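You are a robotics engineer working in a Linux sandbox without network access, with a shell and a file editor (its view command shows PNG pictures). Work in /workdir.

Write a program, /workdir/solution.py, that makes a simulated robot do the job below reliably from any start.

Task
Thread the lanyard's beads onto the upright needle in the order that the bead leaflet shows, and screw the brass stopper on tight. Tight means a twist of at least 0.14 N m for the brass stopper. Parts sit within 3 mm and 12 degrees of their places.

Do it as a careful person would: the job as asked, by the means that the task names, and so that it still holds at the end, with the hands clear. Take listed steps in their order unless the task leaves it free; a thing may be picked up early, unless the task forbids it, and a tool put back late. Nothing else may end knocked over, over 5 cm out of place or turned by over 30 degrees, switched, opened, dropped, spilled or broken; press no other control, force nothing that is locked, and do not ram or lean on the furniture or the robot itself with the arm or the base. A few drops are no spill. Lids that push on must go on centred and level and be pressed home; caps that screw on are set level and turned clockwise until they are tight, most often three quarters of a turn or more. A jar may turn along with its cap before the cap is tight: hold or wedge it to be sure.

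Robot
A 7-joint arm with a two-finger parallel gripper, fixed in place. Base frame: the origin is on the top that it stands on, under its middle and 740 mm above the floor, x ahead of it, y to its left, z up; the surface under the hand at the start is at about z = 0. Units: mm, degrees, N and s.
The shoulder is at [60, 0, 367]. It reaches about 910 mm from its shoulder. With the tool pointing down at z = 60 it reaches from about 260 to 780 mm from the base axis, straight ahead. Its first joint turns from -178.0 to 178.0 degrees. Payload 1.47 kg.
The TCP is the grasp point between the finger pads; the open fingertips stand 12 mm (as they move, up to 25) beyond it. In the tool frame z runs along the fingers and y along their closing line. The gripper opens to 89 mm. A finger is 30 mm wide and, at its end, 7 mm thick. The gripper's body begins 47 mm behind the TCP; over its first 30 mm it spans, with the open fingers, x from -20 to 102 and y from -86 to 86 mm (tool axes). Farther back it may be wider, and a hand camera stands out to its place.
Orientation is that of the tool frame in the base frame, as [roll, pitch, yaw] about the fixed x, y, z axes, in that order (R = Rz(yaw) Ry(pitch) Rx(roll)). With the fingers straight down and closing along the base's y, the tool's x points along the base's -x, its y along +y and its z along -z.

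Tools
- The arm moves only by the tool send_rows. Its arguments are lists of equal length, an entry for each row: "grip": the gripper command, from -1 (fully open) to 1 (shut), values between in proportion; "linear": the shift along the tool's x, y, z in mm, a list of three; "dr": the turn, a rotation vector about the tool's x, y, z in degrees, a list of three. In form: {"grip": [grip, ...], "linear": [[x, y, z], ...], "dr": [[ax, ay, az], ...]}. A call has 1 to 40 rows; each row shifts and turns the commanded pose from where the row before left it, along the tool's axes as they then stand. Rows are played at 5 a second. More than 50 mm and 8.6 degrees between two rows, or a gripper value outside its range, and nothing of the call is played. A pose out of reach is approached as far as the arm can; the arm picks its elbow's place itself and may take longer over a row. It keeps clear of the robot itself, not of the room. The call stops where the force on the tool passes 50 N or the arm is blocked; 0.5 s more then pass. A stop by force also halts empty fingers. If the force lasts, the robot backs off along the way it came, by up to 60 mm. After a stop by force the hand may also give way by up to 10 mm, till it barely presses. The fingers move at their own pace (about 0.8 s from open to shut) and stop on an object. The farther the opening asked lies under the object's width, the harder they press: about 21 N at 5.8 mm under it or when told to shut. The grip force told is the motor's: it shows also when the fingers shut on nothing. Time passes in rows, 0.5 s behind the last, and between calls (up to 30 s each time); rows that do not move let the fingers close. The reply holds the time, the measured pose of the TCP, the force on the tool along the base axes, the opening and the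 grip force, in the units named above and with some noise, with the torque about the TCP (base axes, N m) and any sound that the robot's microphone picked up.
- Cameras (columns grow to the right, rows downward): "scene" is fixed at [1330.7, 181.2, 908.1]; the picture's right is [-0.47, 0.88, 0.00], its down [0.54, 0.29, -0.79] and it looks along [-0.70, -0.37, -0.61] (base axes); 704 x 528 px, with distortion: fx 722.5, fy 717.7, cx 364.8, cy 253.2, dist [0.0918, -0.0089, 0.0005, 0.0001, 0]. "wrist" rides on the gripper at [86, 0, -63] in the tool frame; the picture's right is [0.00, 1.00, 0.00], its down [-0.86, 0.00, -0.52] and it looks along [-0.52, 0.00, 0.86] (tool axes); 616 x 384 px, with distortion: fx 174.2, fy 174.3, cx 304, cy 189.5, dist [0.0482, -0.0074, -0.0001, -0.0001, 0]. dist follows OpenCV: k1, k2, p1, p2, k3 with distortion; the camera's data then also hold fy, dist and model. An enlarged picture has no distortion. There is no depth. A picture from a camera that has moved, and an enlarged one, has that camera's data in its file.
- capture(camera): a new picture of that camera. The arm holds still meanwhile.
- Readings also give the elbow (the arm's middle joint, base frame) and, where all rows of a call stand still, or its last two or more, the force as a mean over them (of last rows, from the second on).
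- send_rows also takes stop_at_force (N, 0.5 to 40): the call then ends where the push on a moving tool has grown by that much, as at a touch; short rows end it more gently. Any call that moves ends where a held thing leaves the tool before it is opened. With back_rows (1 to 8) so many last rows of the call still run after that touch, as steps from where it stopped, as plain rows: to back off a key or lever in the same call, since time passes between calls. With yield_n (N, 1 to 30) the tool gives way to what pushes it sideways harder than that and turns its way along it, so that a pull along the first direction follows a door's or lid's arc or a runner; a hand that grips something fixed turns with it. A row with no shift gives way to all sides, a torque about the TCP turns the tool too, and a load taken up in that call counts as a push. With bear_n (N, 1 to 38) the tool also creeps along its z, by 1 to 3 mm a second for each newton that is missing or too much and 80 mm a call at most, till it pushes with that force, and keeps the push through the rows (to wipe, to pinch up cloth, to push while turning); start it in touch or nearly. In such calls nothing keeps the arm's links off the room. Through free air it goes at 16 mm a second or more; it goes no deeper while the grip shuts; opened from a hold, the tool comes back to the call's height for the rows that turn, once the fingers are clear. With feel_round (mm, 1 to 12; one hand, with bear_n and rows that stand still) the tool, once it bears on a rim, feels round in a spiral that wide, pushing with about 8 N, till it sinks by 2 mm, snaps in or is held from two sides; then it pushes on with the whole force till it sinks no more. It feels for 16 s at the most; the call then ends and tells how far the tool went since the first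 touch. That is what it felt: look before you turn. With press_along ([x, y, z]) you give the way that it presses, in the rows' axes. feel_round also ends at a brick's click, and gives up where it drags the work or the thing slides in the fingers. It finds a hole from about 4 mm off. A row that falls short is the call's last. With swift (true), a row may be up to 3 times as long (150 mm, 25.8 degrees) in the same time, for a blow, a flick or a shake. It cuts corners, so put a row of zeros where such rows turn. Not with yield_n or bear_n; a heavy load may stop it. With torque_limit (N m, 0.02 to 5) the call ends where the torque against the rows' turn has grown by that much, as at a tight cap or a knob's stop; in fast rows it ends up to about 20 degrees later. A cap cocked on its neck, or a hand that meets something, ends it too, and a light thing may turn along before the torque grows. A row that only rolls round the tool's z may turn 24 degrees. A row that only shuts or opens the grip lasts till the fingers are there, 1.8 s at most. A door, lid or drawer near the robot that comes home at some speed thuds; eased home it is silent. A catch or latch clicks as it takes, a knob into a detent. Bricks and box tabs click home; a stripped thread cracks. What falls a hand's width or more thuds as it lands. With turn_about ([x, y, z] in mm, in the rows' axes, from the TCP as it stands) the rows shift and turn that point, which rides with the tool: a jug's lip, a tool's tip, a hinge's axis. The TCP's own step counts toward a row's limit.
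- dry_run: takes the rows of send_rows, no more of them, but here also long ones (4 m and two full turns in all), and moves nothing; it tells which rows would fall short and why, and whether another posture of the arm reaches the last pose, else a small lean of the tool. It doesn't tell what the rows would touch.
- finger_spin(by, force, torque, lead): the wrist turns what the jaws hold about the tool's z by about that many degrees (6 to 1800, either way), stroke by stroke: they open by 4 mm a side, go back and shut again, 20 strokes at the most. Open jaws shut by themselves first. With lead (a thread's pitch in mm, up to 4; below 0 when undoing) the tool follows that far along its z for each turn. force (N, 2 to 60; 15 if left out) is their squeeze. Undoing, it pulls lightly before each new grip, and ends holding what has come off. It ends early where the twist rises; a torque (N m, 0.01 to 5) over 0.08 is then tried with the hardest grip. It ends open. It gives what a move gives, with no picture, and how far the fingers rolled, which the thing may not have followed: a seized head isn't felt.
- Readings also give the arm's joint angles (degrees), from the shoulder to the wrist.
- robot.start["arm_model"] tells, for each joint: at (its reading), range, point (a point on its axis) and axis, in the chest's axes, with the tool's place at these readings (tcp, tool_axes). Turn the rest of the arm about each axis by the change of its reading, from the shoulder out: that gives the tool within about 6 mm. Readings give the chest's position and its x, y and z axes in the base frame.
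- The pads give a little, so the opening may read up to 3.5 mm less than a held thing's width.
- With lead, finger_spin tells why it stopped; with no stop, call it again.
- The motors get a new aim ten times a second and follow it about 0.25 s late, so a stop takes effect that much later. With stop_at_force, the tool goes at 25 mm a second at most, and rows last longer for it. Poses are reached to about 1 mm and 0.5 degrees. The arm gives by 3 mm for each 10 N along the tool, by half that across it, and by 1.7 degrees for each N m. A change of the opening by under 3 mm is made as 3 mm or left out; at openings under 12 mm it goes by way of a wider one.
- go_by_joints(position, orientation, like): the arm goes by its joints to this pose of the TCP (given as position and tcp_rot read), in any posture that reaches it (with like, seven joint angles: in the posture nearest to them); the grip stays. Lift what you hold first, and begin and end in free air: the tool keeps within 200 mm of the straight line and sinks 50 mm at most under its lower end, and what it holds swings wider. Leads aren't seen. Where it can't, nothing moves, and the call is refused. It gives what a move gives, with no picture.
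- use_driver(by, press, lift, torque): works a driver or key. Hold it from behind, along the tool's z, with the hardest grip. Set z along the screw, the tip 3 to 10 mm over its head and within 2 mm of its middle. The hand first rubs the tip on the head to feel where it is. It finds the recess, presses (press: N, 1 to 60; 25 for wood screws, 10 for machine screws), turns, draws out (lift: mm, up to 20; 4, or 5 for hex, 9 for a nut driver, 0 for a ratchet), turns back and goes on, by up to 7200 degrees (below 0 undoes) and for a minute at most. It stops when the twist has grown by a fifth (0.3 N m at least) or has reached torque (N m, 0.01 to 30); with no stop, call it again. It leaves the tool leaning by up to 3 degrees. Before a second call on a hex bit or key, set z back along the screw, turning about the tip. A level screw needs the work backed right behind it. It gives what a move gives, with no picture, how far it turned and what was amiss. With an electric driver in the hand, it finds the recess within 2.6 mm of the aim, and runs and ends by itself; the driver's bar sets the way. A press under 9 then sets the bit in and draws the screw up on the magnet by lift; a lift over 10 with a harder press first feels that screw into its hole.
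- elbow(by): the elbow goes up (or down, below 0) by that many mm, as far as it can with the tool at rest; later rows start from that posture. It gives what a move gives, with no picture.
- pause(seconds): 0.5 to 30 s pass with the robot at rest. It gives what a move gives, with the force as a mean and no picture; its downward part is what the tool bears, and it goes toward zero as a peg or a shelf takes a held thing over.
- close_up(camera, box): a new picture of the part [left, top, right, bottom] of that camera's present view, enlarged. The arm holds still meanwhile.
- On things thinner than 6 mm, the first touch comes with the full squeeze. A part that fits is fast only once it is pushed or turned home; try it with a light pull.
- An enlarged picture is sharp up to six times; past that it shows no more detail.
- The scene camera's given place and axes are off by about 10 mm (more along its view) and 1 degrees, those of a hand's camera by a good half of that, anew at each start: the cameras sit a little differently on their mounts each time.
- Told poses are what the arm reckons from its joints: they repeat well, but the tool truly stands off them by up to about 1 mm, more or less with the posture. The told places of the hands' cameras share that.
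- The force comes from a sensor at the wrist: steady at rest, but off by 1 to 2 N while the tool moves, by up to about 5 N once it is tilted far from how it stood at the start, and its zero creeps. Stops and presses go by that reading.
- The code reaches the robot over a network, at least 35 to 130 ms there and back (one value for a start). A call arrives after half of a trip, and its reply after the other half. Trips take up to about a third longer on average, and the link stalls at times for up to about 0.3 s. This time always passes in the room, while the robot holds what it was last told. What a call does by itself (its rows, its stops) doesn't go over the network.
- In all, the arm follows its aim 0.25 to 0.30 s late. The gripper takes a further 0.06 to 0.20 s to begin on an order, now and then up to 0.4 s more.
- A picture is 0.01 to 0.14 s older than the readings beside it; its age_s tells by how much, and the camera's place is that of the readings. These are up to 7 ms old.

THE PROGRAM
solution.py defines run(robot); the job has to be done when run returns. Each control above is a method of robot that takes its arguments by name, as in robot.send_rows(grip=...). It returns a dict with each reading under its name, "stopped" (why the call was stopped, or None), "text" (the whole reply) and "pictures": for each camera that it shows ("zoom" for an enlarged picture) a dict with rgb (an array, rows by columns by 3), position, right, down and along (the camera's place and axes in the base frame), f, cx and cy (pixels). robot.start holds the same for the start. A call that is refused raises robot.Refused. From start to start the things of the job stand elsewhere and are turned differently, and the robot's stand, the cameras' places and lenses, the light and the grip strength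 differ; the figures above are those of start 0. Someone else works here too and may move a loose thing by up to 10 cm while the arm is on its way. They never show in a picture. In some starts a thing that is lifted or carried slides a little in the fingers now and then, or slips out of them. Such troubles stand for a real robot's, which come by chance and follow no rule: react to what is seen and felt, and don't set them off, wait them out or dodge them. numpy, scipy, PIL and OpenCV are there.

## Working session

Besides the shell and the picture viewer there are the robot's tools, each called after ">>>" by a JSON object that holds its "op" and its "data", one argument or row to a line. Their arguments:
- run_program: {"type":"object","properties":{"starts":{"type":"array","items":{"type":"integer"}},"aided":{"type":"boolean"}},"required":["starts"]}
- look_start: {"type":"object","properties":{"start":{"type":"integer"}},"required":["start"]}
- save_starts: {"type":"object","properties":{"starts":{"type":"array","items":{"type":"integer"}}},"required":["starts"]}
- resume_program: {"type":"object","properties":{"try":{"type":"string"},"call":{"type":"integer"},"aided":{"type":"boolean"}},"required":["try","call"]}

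Start 0 reads:
time_s: 0.0
position: [444.1, -36.5, 396.3]
tcp_rot: [180.0, 0.2, 179.9]
ft_force: [0.0, 0.0, 0.0]
ft_torque: [0.0, 0.0, 0.0]
gripper_width: 88.7
grasp_force: 0.1
joint angles: [77.3, -48.9, -57.8, 120.9, -39.7, 90.2, -149.3]
elbow: [59.1, -206.9, 580.9]
chest position: [-0.0, 0.0, 367.0]
chest axes: [[1.0, 0.0, 0.0], [0.0, 1.0, 0.0], [0.0, 0.0, 1.0]]
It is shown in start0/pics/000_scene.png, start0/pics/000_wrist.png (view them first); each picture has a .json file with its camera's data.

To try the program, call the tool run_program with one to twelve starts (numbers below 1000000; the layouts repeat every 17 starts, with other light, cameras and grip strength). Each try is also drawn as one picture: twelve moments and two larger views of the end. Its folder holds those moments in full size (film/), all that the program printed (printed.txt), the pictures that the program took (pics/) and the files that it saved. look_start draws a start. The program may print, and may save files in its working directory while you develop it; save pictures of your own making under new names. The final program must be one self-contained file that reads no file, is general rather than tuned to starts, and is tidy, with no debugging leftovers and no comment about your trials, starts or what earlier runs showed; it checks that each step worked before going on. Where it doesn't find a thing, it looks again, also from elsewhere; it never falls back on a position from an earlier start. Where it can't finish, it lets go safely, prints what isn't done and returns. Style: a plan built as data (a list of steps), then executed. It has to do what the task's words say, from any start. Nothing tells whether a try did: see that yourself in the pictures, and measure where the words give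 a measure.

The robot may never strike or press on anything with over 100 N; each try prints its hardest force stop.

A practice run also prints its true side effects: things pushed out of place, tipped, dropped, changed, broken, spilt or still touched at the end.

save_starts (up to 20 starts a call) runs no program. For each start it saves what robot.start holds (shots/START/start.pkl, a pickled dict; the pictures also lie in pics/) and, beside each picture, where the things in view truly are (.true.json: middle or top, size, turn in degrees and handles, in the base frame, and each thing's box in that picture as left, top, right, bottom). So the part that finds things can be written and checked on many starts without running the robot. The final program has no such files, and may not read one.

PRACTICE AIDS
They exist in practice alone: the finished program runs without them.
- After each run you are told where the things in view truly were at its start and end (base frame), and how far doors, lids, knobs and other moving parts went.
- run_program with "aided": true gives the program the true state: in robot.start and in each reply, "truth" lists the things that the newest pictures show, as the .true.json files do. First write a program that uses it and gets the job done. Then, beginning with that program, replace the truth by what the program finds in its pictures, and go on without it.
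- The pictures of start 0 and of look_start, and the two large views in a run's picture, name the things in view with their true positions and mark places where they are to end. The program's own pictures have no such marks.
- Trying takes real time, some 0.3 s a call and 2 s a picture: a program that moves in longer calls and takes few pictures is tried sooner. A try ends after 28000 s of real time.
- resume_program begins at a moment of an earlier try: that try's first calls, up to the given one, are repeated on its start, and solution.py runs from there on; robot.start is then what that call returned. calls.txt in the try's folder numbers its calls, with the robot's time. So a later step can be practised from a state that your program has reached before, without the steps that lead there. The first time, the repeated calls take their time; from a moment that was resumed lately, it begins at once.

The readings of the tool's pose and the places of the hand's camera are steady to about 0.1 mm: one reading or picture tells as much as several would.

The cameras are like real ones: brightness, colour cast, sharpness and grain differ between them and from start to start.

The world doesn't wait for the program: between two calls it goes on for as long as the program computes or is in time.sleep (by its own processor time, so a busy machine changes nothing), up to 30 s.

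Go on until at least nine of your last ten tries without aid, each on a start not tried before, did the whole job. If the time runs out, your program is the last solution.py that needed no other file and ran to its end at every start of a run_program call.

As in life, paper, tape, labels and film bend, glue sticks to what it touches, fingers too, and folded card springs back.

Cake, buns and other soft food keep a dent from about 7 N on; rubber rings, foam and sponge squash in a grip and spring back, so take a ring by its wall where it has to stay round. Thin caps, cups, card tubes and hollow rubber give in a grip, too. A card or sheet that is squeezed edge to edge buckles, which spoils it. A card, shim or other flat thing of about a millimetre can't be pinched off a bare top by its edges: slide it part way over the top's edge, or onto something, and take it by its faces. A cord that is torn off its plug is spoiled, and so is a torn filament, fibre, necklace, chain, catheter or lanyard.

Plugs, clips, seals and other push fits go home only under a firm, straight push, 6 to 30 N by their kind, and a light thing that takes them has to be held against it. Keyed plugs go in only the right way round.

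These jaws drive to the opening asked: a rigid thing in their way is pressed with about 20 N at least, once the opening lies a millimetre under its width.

```bash
cd /workdir; ls -laR . | head -50; cat start0/pics/*.json; nproc; free -g; python3 -V
```

```text
.:
total 16
drwxr-xr-x  4 agent agent 4096 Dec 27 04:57 .
drwxr-xr-x 22 root  root  4096 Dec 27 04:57 ..
drwxr-xr-x  2 agent agent 4096 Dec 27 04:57 pics
drwxr-xr-x  3 agent agent 4096 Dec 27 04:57 start0

./pics:
total 8
drwxr-xr-x 2 agent agent 4096 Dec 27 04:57 .
drwxr-xr-x 4 agent agent 4096 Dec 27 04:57 ..

./start0:
total 12
drwxr-xr-x 3 agent agent 4096 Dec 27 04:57 .
drwxr-xr-x 4 agent agent 4096 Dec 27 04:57 ..
drwxr-xr-x 2 agent agent 4096 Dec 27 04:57 pics

./start0/pics:
total 768
drwxr-xr-x 2 agent agent   4096 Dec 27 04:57 .
drwxr-xr-x 3 agent agent   4096 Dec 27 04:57 ..
-rw-r--r-- 1 agent agent    271 Jan  1  1970 000_scene.json
-rw-r--r-- 1 agent agent 449956 Jan  1  1970 000_scene.png
-rw-r--r-- 1 agent agent    273 Jan  1  1970 000_wrist.json
-rw-r--r-- 1 agent agent 315857 Jan  1  1970 000_wrist.png
{"position": [1330.7, 181.2, 908.1], "right": [-0.4693, 0.883, 0.0], "down": [0.5384, 0.2862, -0.7926], "along": [-0.6999, -0.372, -0.6097], "f": 722.5, "cx": 364.8, "cy": 253.2, "fy": 717.7, "dist": [0.0918, -0.0089, 0.0005, 0.0001, 0], "model": "radial", "age_s": 0.07}{"position": [358.2, -36.4, 459.2], "right": [0.0035, 1.0, -0.0014], "down": [0.8551, -0.0023, 0.5184], "along": [0.5184, -0.0029, -0.8551], "f": 174.2, "cx": 304.0, "cy": 189.5, "fy": 174.3, "dist": [0.0482, -0.0074, -0.0001, -0.0001, 0], "model": "radial", "age_s": 0.03}2
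               total        used        free      shared  buff/cache   available
Mem:               3           0           3           0           0           3
Swap:              0           0           0
Python 3.13.15
```

View /workdir/start0/pics/000_scene.png

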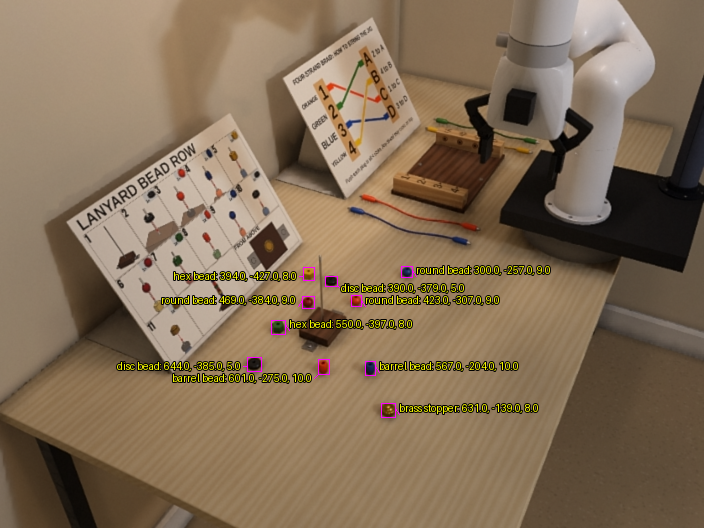

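View /workdir/start0/pics/000_wrist.png

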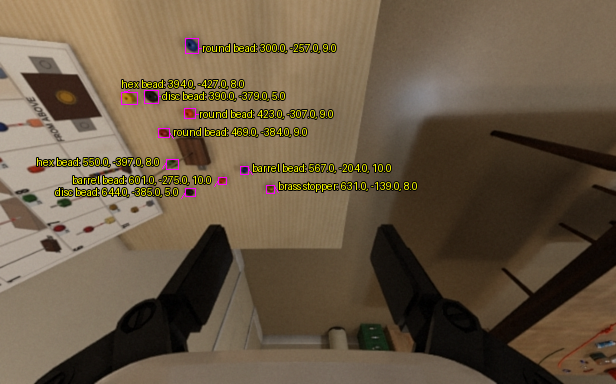

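>>> {"op": "save_starts", "data": {
  "starts": [0,1,2,3,4,5,6,7,8,9,10,11,12,13,14,15,16]
}}

```text
shots/0: start.pkl, pics/000_scene.true.json, pics/000_wrist.true.json
shots/1: start.pkl, pics/000_scene.true.json, pics/000_wrist.true.json
shots/2: start.pkl, pics/000_scene.true.json, pics/000_wrist.true.json
shots/3: start.pkl, pics/000_scene.true.json, pics/000_wrist.true.json
shots/4: start.pkl, pics/000_scene.true.json, pics/000_wrist.true.json
shots/5: start.pkl, pics/000_scene.true.json, pics/000_wrist.true.json
shots/6: start.pkl, pics/000_scene.true.json, pics/000_wrist.true.json
shots/7: start.pkl, pics/000_scene.true.json, pics/000_wrist.true.json
shots/8: start.pkl, pics/000_scene.true.json, pics/000_wrist.true.json
shots/9: start.pkl, pics/000_scene.true.json, pics/000_wrist.true.json
shots/10: start.pkl, pics/000_scene.true.json, pics/000_wrist.true.json
shots/11: start.pkl, pics/000_scene.true.json, pics/000_wrist.true.json
shots/12: start.pkl, pics/000_scene.true.json, pics/000_wrist.true.json
shots/13: start.pkl, pics/000_scene.true.json, pics/000_wrist.true.json
shots/14: start.pkl, pics/000_scene.true.json, pics/000_wrist.true.json
shots/15: start.pkl, pics/000_scene.true.json, pics/000_wrist.true.json
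shots/16: start.pkl, pics/000_scene.true.json, pics/000_wrist.true.json
```

```bash
cd /workdir; ls shots/0 shots/0/pics; cat shots/0/pics/000_scene.true.json; echo; cat shots/0/pics/000_wrist.true.json; echo; python3 -c "
import pickle
d=pickle.load(open('shots/0/start.pkl','rb'))
for k,v in d.items():
    if k=='pictures':
        for c,p in v.items(): print(c,{a:(b if a!='rgb' else b.shape) for a,b in p.items()})
    else: print(k,repr(v))
"; pip list 2>/dev/null
```

```text
shots/0:
pics
start.pkl

shots/0/pics:
000_scene.json
000_scene.png
000_scene.true.json
000_wrist.json
000_wrist.png
000_wrist.true.json
{"time_s": 0.0, "things": [{"name": "disc bead", "centre": [644.0, -385.0, 5.0], "size": [24.0, 24.0, 10.0], "yaw": 147.0, "tilt": 0, "foot_top_z": [0.0, 10.0], "box": [247, 357, 261, 371]}, {"name": "round bead", "centre": [423.0, -307.0, 9.0], "size": [21.0, 21.0, 18.0], "yaw": -36.0, "tilt": 0, "foot_top_z": [0.0, 18.0], "box": [351, 295, 361, 306]}, {"name": "barrel bead", "centre": [567.0, -204.0, 10.0], "size": [18.0, 18.0, 20.0], "yaw": 36.0, "tilt": 0, "foot_top_z": [0.0, 20.0], "box": [365, 361, 375, 375]}, {"name": "hex bead", "centre": [394.0, -427.0, 8.0], "size": [20.0, 23.0, 15.0], "yaw": 11.0, "tilt": 0, "foot_top_z": [0.0, 15.0], "box": [303, 267, 314, 280]}, {"name": "round bead", "centre": [469.0, -384.0, 9.0], "size": [21.0, 21.0, 18.0], "yaw": 34.0, "tilt": 0, "foot_top_z": [0.0, 18.0], "box": [302, 296, 314, 308]}, {"name": "hex bead", "centre": [550.0, -397.0, 8.0], "size": [20.0, 23.0, 15.0], "yaw": -41.0, "tilt": 0, "foot_top_z": [0.0, 15.0], "box": [271, 320, 285, 334]}, {"name": "barrel bead", "centre": [601.0, -275.0, 10.0], "size": [18.0, 18.0, 20.0], "yaw": 102.0, "tilt": 0, "foot_top_z": [0.0, 20.0], "box": [318, 359, 329, 374]}, {"name":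 "round bead", "centre": [300.0, -257.0, 9.0], "size": [21.0, 21.0, 18.0], "yaw": 50.0, "tilt": 0, "foot_top_z": [0.0, 18.0], "box": [401, 266, 412, 277]}, {"name": "disc bead", "centre": [390.0, -379.0, 5.0], "size": [24.0, 24.0, 10.0], "yaw": 57.0, "tilt": 0, "foot_top_z": [0.0, 10.0], "box": [325, 276, 337, 286]}, {"name": "brass stopper", "centre": [631.0, -139.0, 8.0], "size": [22.0, 22.0, 16.0], "yaw": -57.0, "tilt": 0, "foot_top_z": [0.0, 16.0], "box": [381, 403, 395, 417]}]}
{"time_s": 0.0, "things": [{"name": "disc bead", "centre": [644.0, -385.0, 5.0], "size": [24.0, 24.0, 10.0], "yaw": 147.0, "tilt": 0, "foot_top_z": [0.0, 10.0], "box": [185, 188, 195, 196]}, {"name": "round bead", "centre": [423.0, -307.0, 9.0], "size": [21.0, 21.0, 18.0], "yaw": -36.0, "tilt": 0, "foot_top_z": [0.0, 18.0], "box": [184, 108, 195, 118]}, {"name": "barrel bead", "centre": [567.0, -204.0, 10.0], "size": [18.0, 18.0, 20.0], "yaw": 36.0, "tilt": 0, "foot_top_z": [0.0, 20.0], "box": [240, 166, 248, 174]}, {"name": "hex bead", "centre": [394.0, -427.0, 8.0], "size": [20.0, 23.0, 15.0], "yaw": 11.0, "tilt": 0, "foot_top_z": [0.0, 15.0], "box": [121, 92, 137, 104]}, {"name": "round bead", "centre": [469.0, -384.0, 9.0], "size": [21.0, 21.0, 18.0], "yaw": 34.0, "tilt": 0, "foot_top_z": [0.0, 18.0], "box": [158, 128, 169, 137]}, {"name": "hex bead", "centre": [550.0, -397.0, 8.0], "size": [20.0, 23.0, 15.0], "yaw": -41.0, "tilt": 0, "foot_top_z": [0.0, 15.0], "box": [166, 159, 178, 169]}, {"name": "barrel bead", "centre": [601.0, -275.0, 10.0], "size": [18.0, 18.0, 20.0], "yaw": 102.0, "tilt": 0, "foot_top_z": [0.0, 20.0], "box": [218, 177, 226, 184]}, {"name": "round bead", "centre": [300.0, -257.0, 9.0], "size": [21.0, 21.0, 18.0], "yaw": 50.0, "tilt": 0, "foot_top_z": [0.0, 18.0], "box":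 [185, 38, 198, 53]}, {"name": "disc bead", "centre": [390.0, -379.0, 5.0], "size": [24.0, 24.0, 10.0], "yaw": 57.0, "tilt": 0, "foot_top_z": [0.0, 10.0], "box": [144, 90, 158, 103]}, {"name": "brass stopper", "centre": [631.0, -139.0, 8.0], "size": [22.0, 22.0, 16.0], "yaw": -57.0, "tilt": 0, "foot_top_z": [0.0, 16.0], "box": [266, 185, 274, 193]}]}
stopped None
text 'time_s: 0.0\nposition: [444.1, -36.5, 396.3]\ntcp_rot: [180.0, 0.2, 179.9]\nft_force: [0.0, 0.0, 0.0]\nft_torque: [0.0, 0.0, 0.0]\ngripper_width: 88.7\ngrasp_force: 0.1\njoint angles: [77.3, -48.9, -57.8, 120.9, -39.7, 90.2, -149.3]\nelbow: [59.1, -206.9, 580.9]\nchest position: [-0.0, 0.0, 367.0]\nchest axes: [[1.0, 0.0, 0.0], [0.0, 1.0, 0.0], [0.0, 0.0, 1.0]]'
time_s 0.0
position [444.1, -36.5, 396.3]
tcp_rot [180.0, 0.2, 179.9]
ft_force [0.0, 0.0, 0.0]
ft_torque [0.0, 0.0, 0.0]
gripper_width 88.7
grasp_force 0.1
joint angles [77.3, -48.9, -57.8, 120.9, -39.7, 90.2, -149.3]
elbow [59.1, -206.9, 580.9]
chest position [-0.0, 0.0, 367.0]
chest axes [[1.0, 0.0, 0.0], [0.0, 1.0, 0.0], [0.0, 0.0, 1.0]]
scene {'position': array([1330.7,  181.2,  908.1]), 'right': array([-0.4693,  0.883 ,  0.    ]), 'down': array([ 0.5384,  0.2862, -0.7926]), 'along': array([-0.6999, -0.372 , -0.6097]), 'f': 722.5, 'cx': 364.8, 'cy': 253.2, 'fy': 717.7, 'dist': array([ 0.0918, -0.0089,  0.0005,  0.0001,  0.    ]), 'model': 'radial', 'age_s': 0.07, 'rgb': (528, 704, 3)}
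wrist {'position': array([358.2, -36.4, 459.2]), 'right': array([ 0.0035,  1.    , -0.0014]), 'down': array([ 0.8551, -0.0023,  0.5184]), 'along': array([ 0.5184, -0.0029, -0.8551]), 'f': 174.2, 'cx': 304.0, 'cy': 189.5, 'fy': 174.3, 'dist': array([ 0.0482, -0.0074, -0.0001, -0.0001,  0.    ]), 'model': 'radial', 'age_s': 0.03, 'rgb': (384, 616, 3)}
arm_model {'at': [77.25, -48.86, -57.82, 120.88, -39.73, 90.24, -149.26], 'range': [[-175.0, 175.0], [-116.0, 118.0], [-175.0, 175.0], [-3.0, 181.0], [-175.0, 175.0], [-95.0, 178.0], [-175.0, 175.0]], 'point': [[60.0, 0.0, 0.0], [60.0, 0.0, 0.0], [11.3, -215.2, 192.8], [58.7, -207.1, 213.9], [378.2, -75.1, 275.8], [378.2, -75.1, 275.8], [443.9, -36.4, 179.0]], 'axis': [[0.0, 0.0, 1.0], [-0.9754, 0.2206, 0.0], [-0.1662, -0.7345, 0.6579], [-0.3966, 0.6606, 0.6374], [0.8602, 0.51, 0.0065], [-0.51, 0.8602, -0.0023], [0.0032, -0.0008, -1.0]], 'slides': [False, False, False, False, False, False, False], 'tcp': [444.3, -36.5, 29.2], 'tool_axes': [[-1.0, 0.0013, -0.0032], [0.0013, 1.0, -0.0008], [0.0032, -0.0008, -1.0]]}
```

```bash
cd /workdir; mkdir -p view; python3 -c "
from PIL import Image
import numpy as np
for j,rng in enumerate([range(0,6),range(6,12),range(12,17)]):
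    W=Image.new('RGB',(704*3,528*2))
    for k,i in enumerate(rng):
        W.paste(Image.open(f'shots/{i}/pics/000_scene.png'),(704*(k%3),528*(k//3)))
    W.save(f'view/scenes{j}.png')
"
```

```text
(no output)
```

View /workdir/view/scenes0.png

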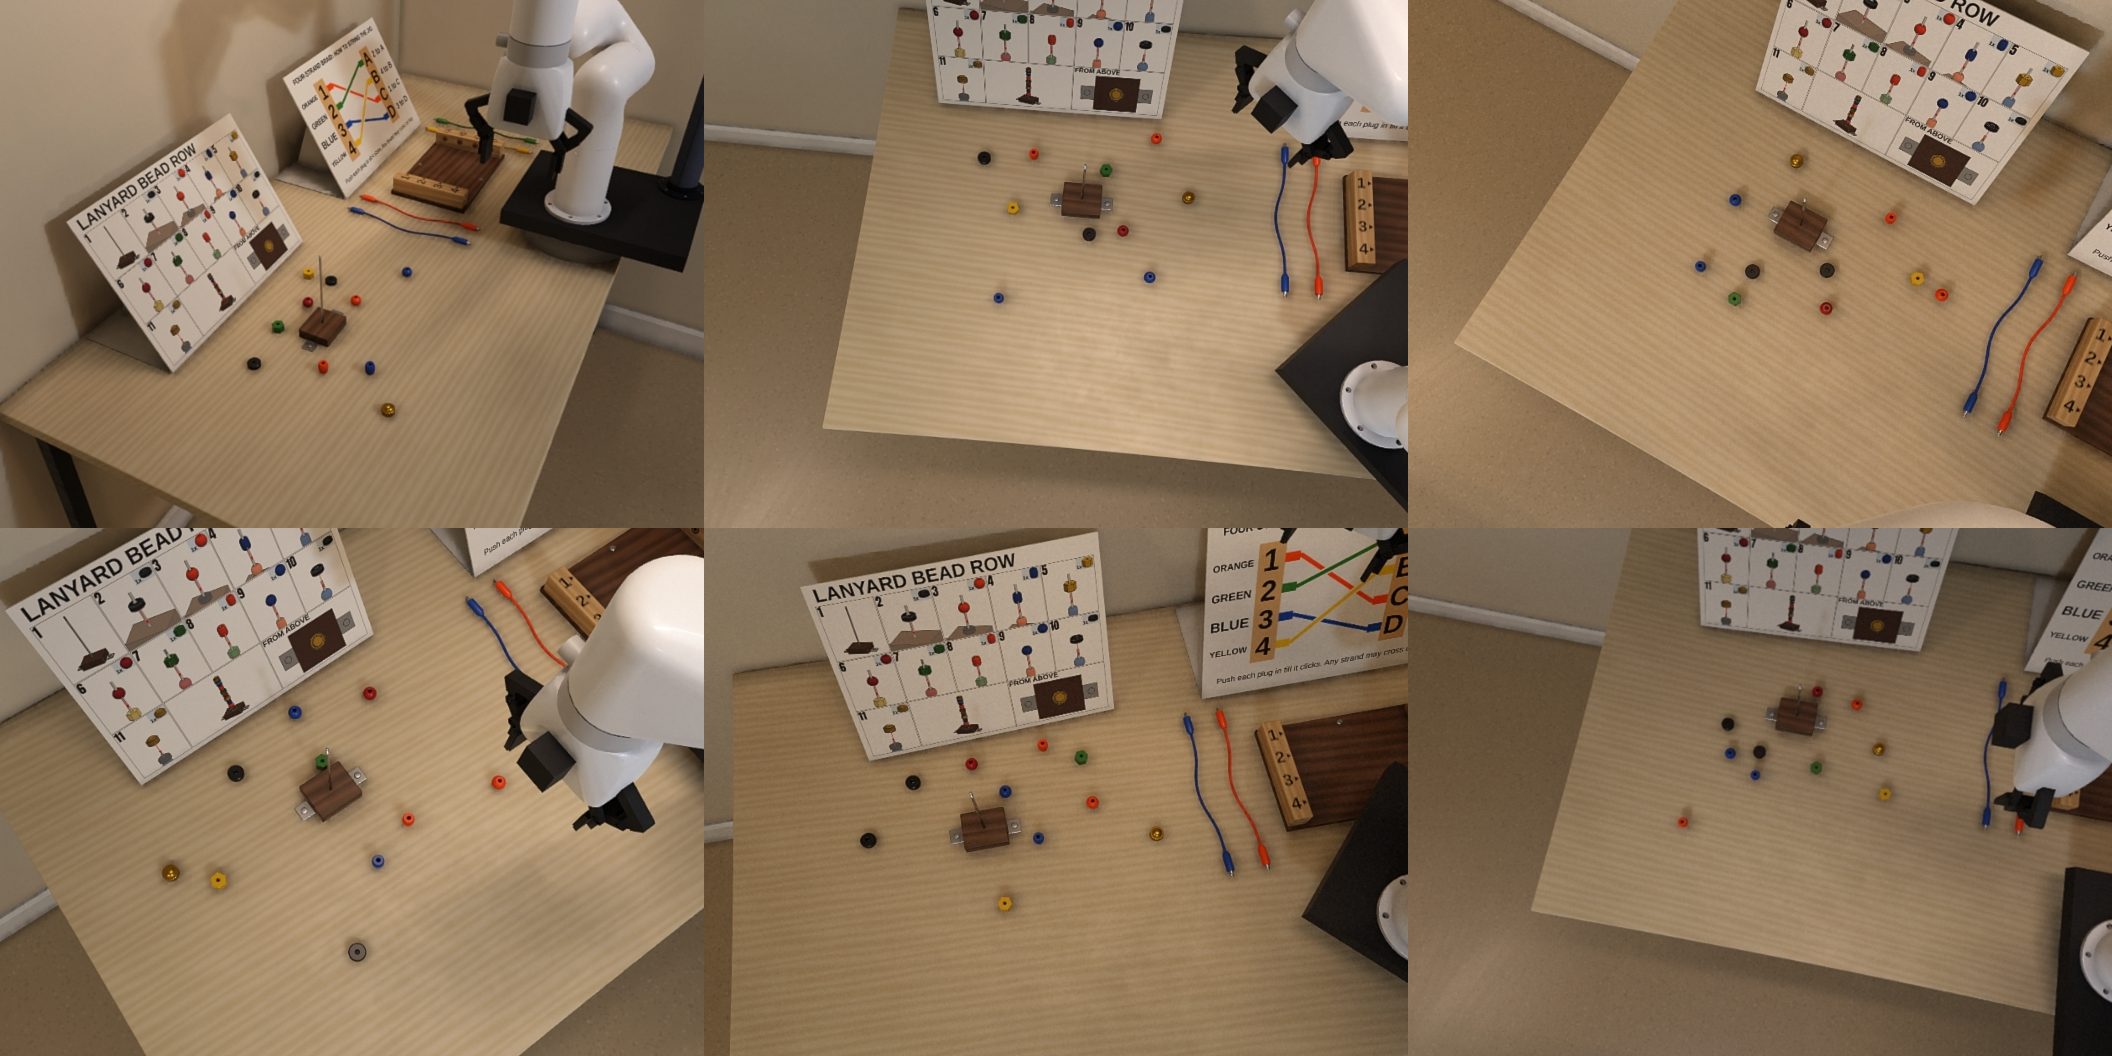

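View /workdir/view/scenes1.png

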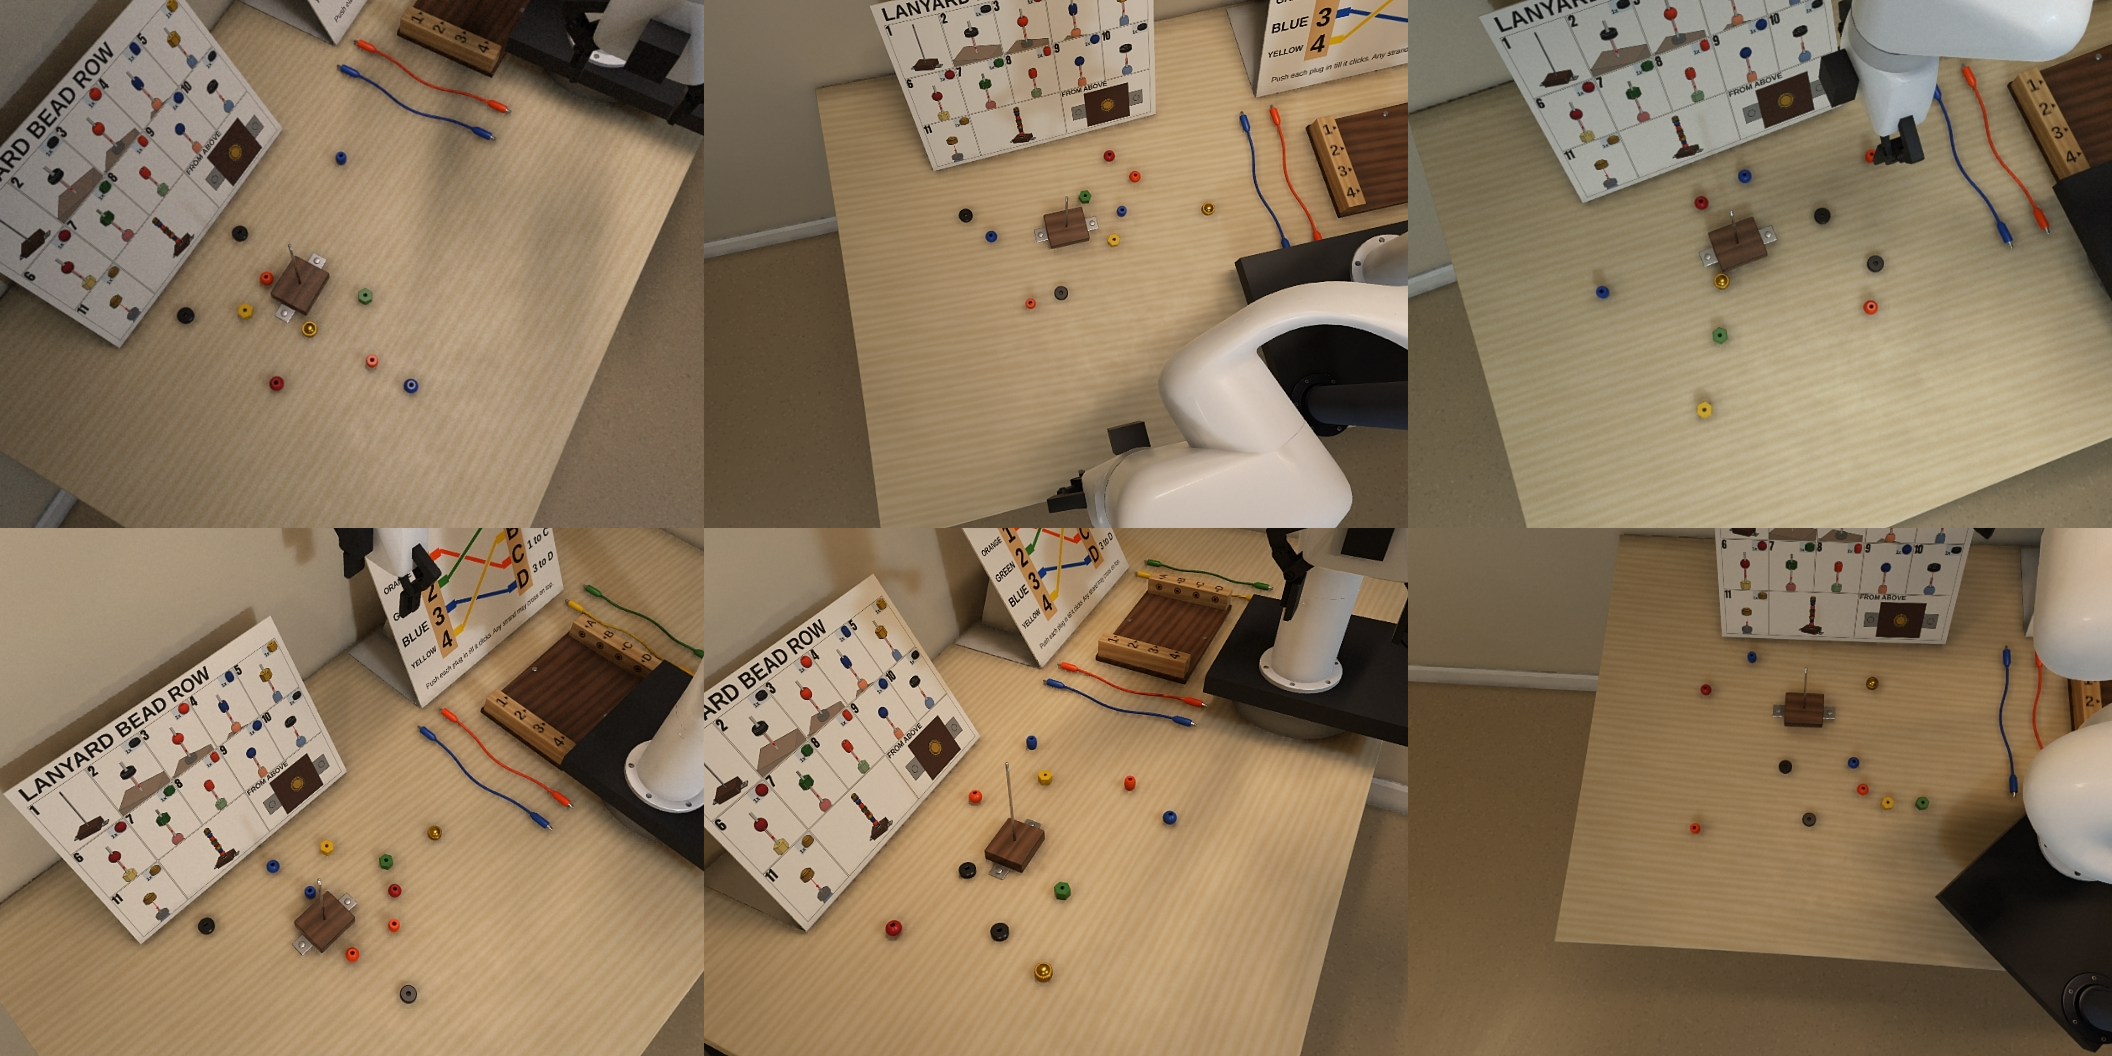

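View /workdir/view/scenes2.png

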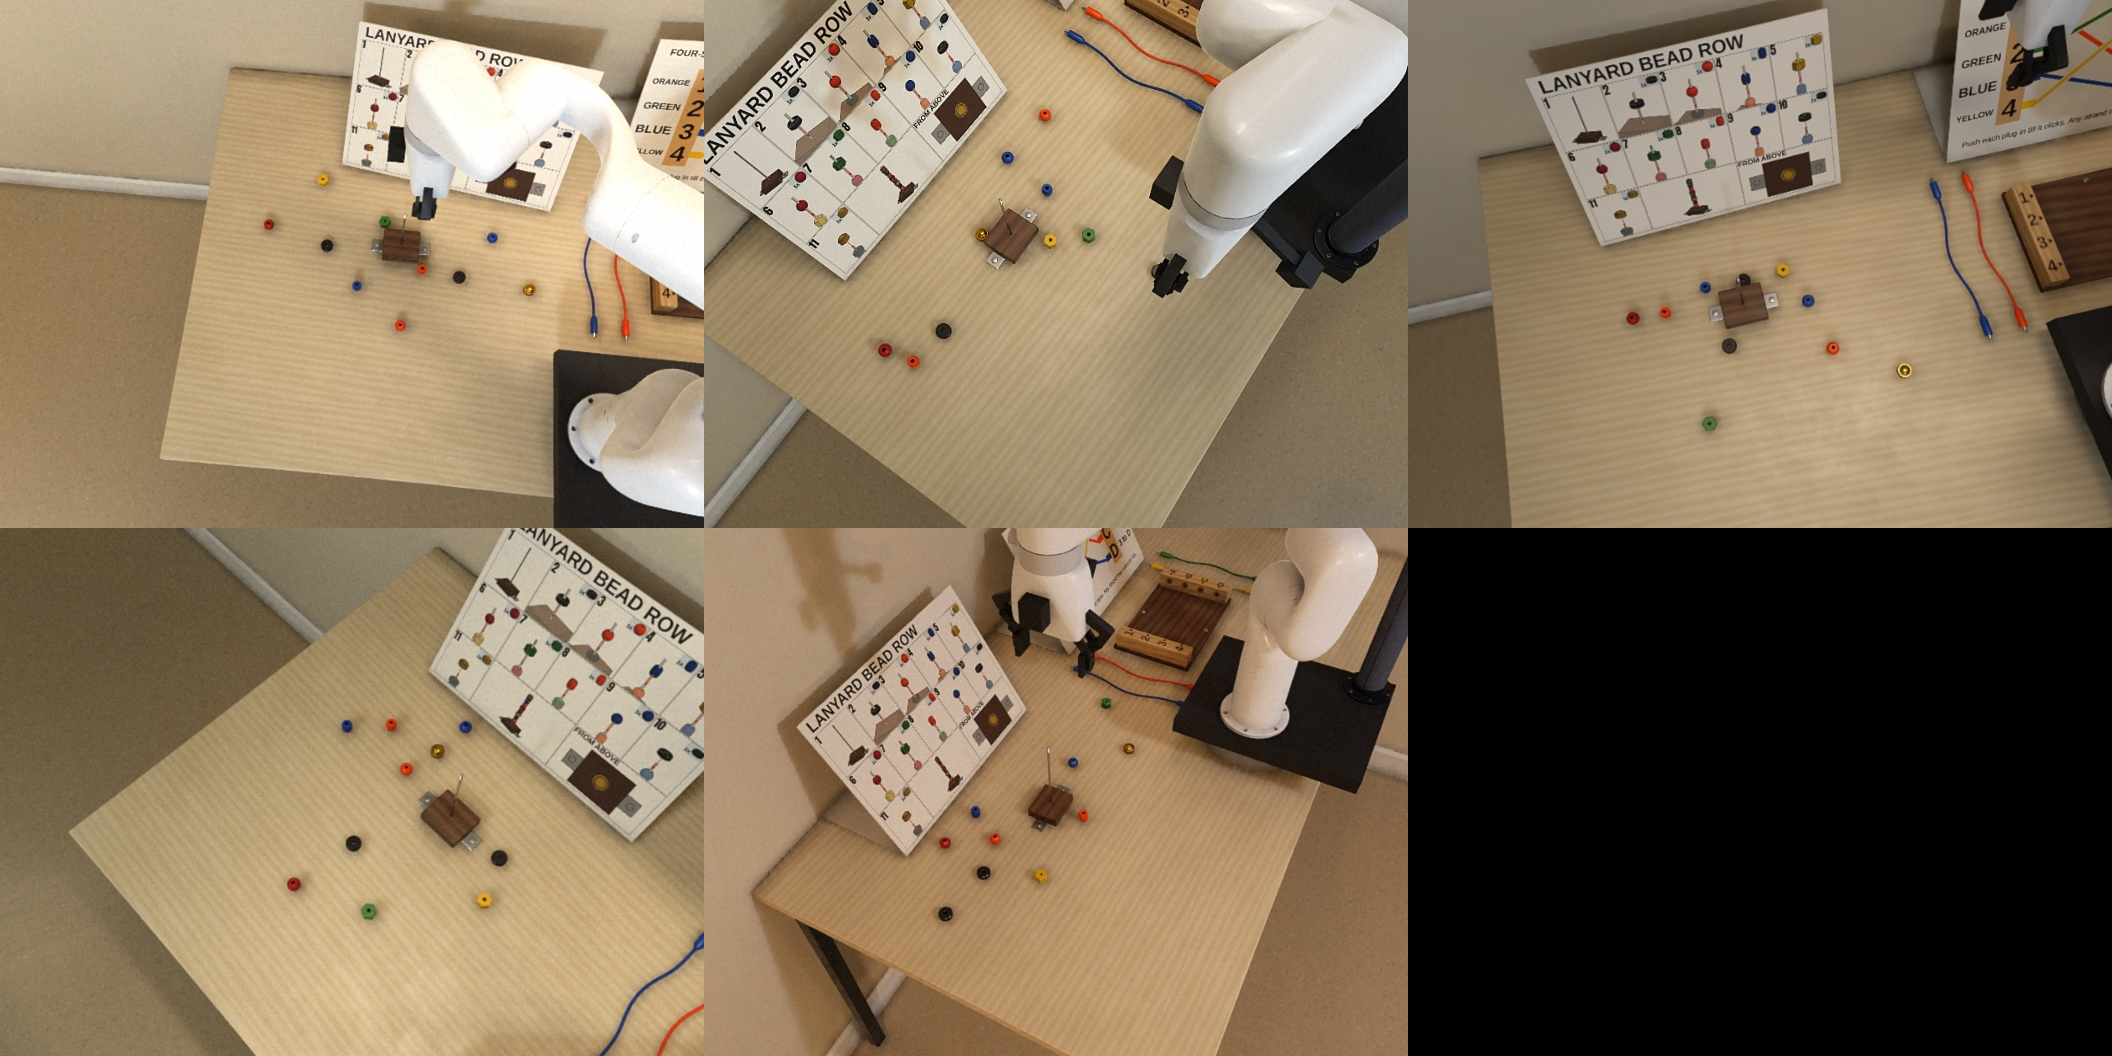

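```bash
cd /workdir; python3 -c "
import pickle,json,numpy as np
np.set_printoptions(precision=2,suppress=True,linewidth=200)
for i in range(17):
    d=pickle.load(open(f'shots/{i}/start.pkl','rb'))
    s=d['pictures']['scene'];w=d['pictures']['wrist']
    print(i,d['position'],d['tcp_rot'],d['joint angles'],d['chest position'],d['gripper_width'])
    print('   scene',s['position'],s['along'],s['f'],s['rgb'].shape,'wrist',w['f'],w['cx'],w['cy'],w['dist'],w['rgb'].shape, w['position']-d['position'])
    t=json.load(open(f'shots/{i}/pics/000_scene.true.json'))['things']
    print('   ',[(x['name'][:3],*map(int,x['centre'])) for x in t], set(x['tilt'] for x in t))
"
python3 -c "
from PIL import Image
W=Image.new('RGB',(616*3,384*6))
for i in range(17):
    W.paste(Image.open(f'shots/{i}/pics/000_wrist.png'),(616*(i%3),384*(i//3)))
W.save('view/wrists.png')
"; python3 -c "import cv2,scipy,numpy;print(cv2.__version__,scipy.__version__,numpy.__version__)"; python3 -c "import matplotlib"
```

```text
0 [444.1, -36.5, 396.3] [180.0, 0.2, 179.9] [77.3, -48.9, -57.8, 120.9, -39.7, 90.2, -149.3] [-0.0, 0.0, 367.0] 88.7
   scene [1330.7  181.2  908.1] [-0.7  -0.37 -0.61] 722.5 (528, 704, 3) wrist 174.2 304.0 189.5 [ 0.05 -0.01 -0.   -0.    0.  ] (384, 616, 3) [-85.9   0.1  62.9]
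    [('dis', 644, -385, 5), ('rou', 423, -307, 9), ('bar', 567, -204, 10), ('hex', 394, -427, 8), ('rou', 469, -384, 9), ('hex', 550, -397, 8), ('bar', 601, -275, 10), ('rou', 300, -257, 9), ('dis', 390, -379, 5), ('bra', 631, -139, 8)] {0}
1 [21.6, -389.9, 365.4] [180.0, 0.0, -180.0] [-101.3, -16.4, 5.1, 127.4, 1.6, 68.9, 83.0] [-0.1, -0.1, 367.0] 88.8
   scene [ 440.3 -285.1 1054. ] [-0.17 -0.2  -0.96] 616.5 (528, 704, 3) wrist 174.2 304.0 189.5 [ 0.05 -0.01 -0.   -0.    0.  ] (384, 616, 3) [-86.4   0.1  63.2]
4.12.0 1.16.1 2.3.5Traceback (most recent call last):
  File "<string>", line 10, in <module>
    print('   ',[(x['name'][:3],*map(int,x['centre'])) for x in t], set(x['tilt'] for x in t))
                                                                    ~~~^^^^^^^^^^^^^^^^^^^^^^
  File "<string>", line 10, in <genexpr>
    print('   ',[(x['name'][:3],*map(int,x['centre'])) for x in t], set(x['tilt'] for x in t))
                                                                        ~^^^^^^^^
KeyError: 'tilt'
Traceback (most recent call last):
  File "<string>", line 1, in <module>
    import matplotlib
ModuleNotFoundError: No module named 'matplotlib'
```

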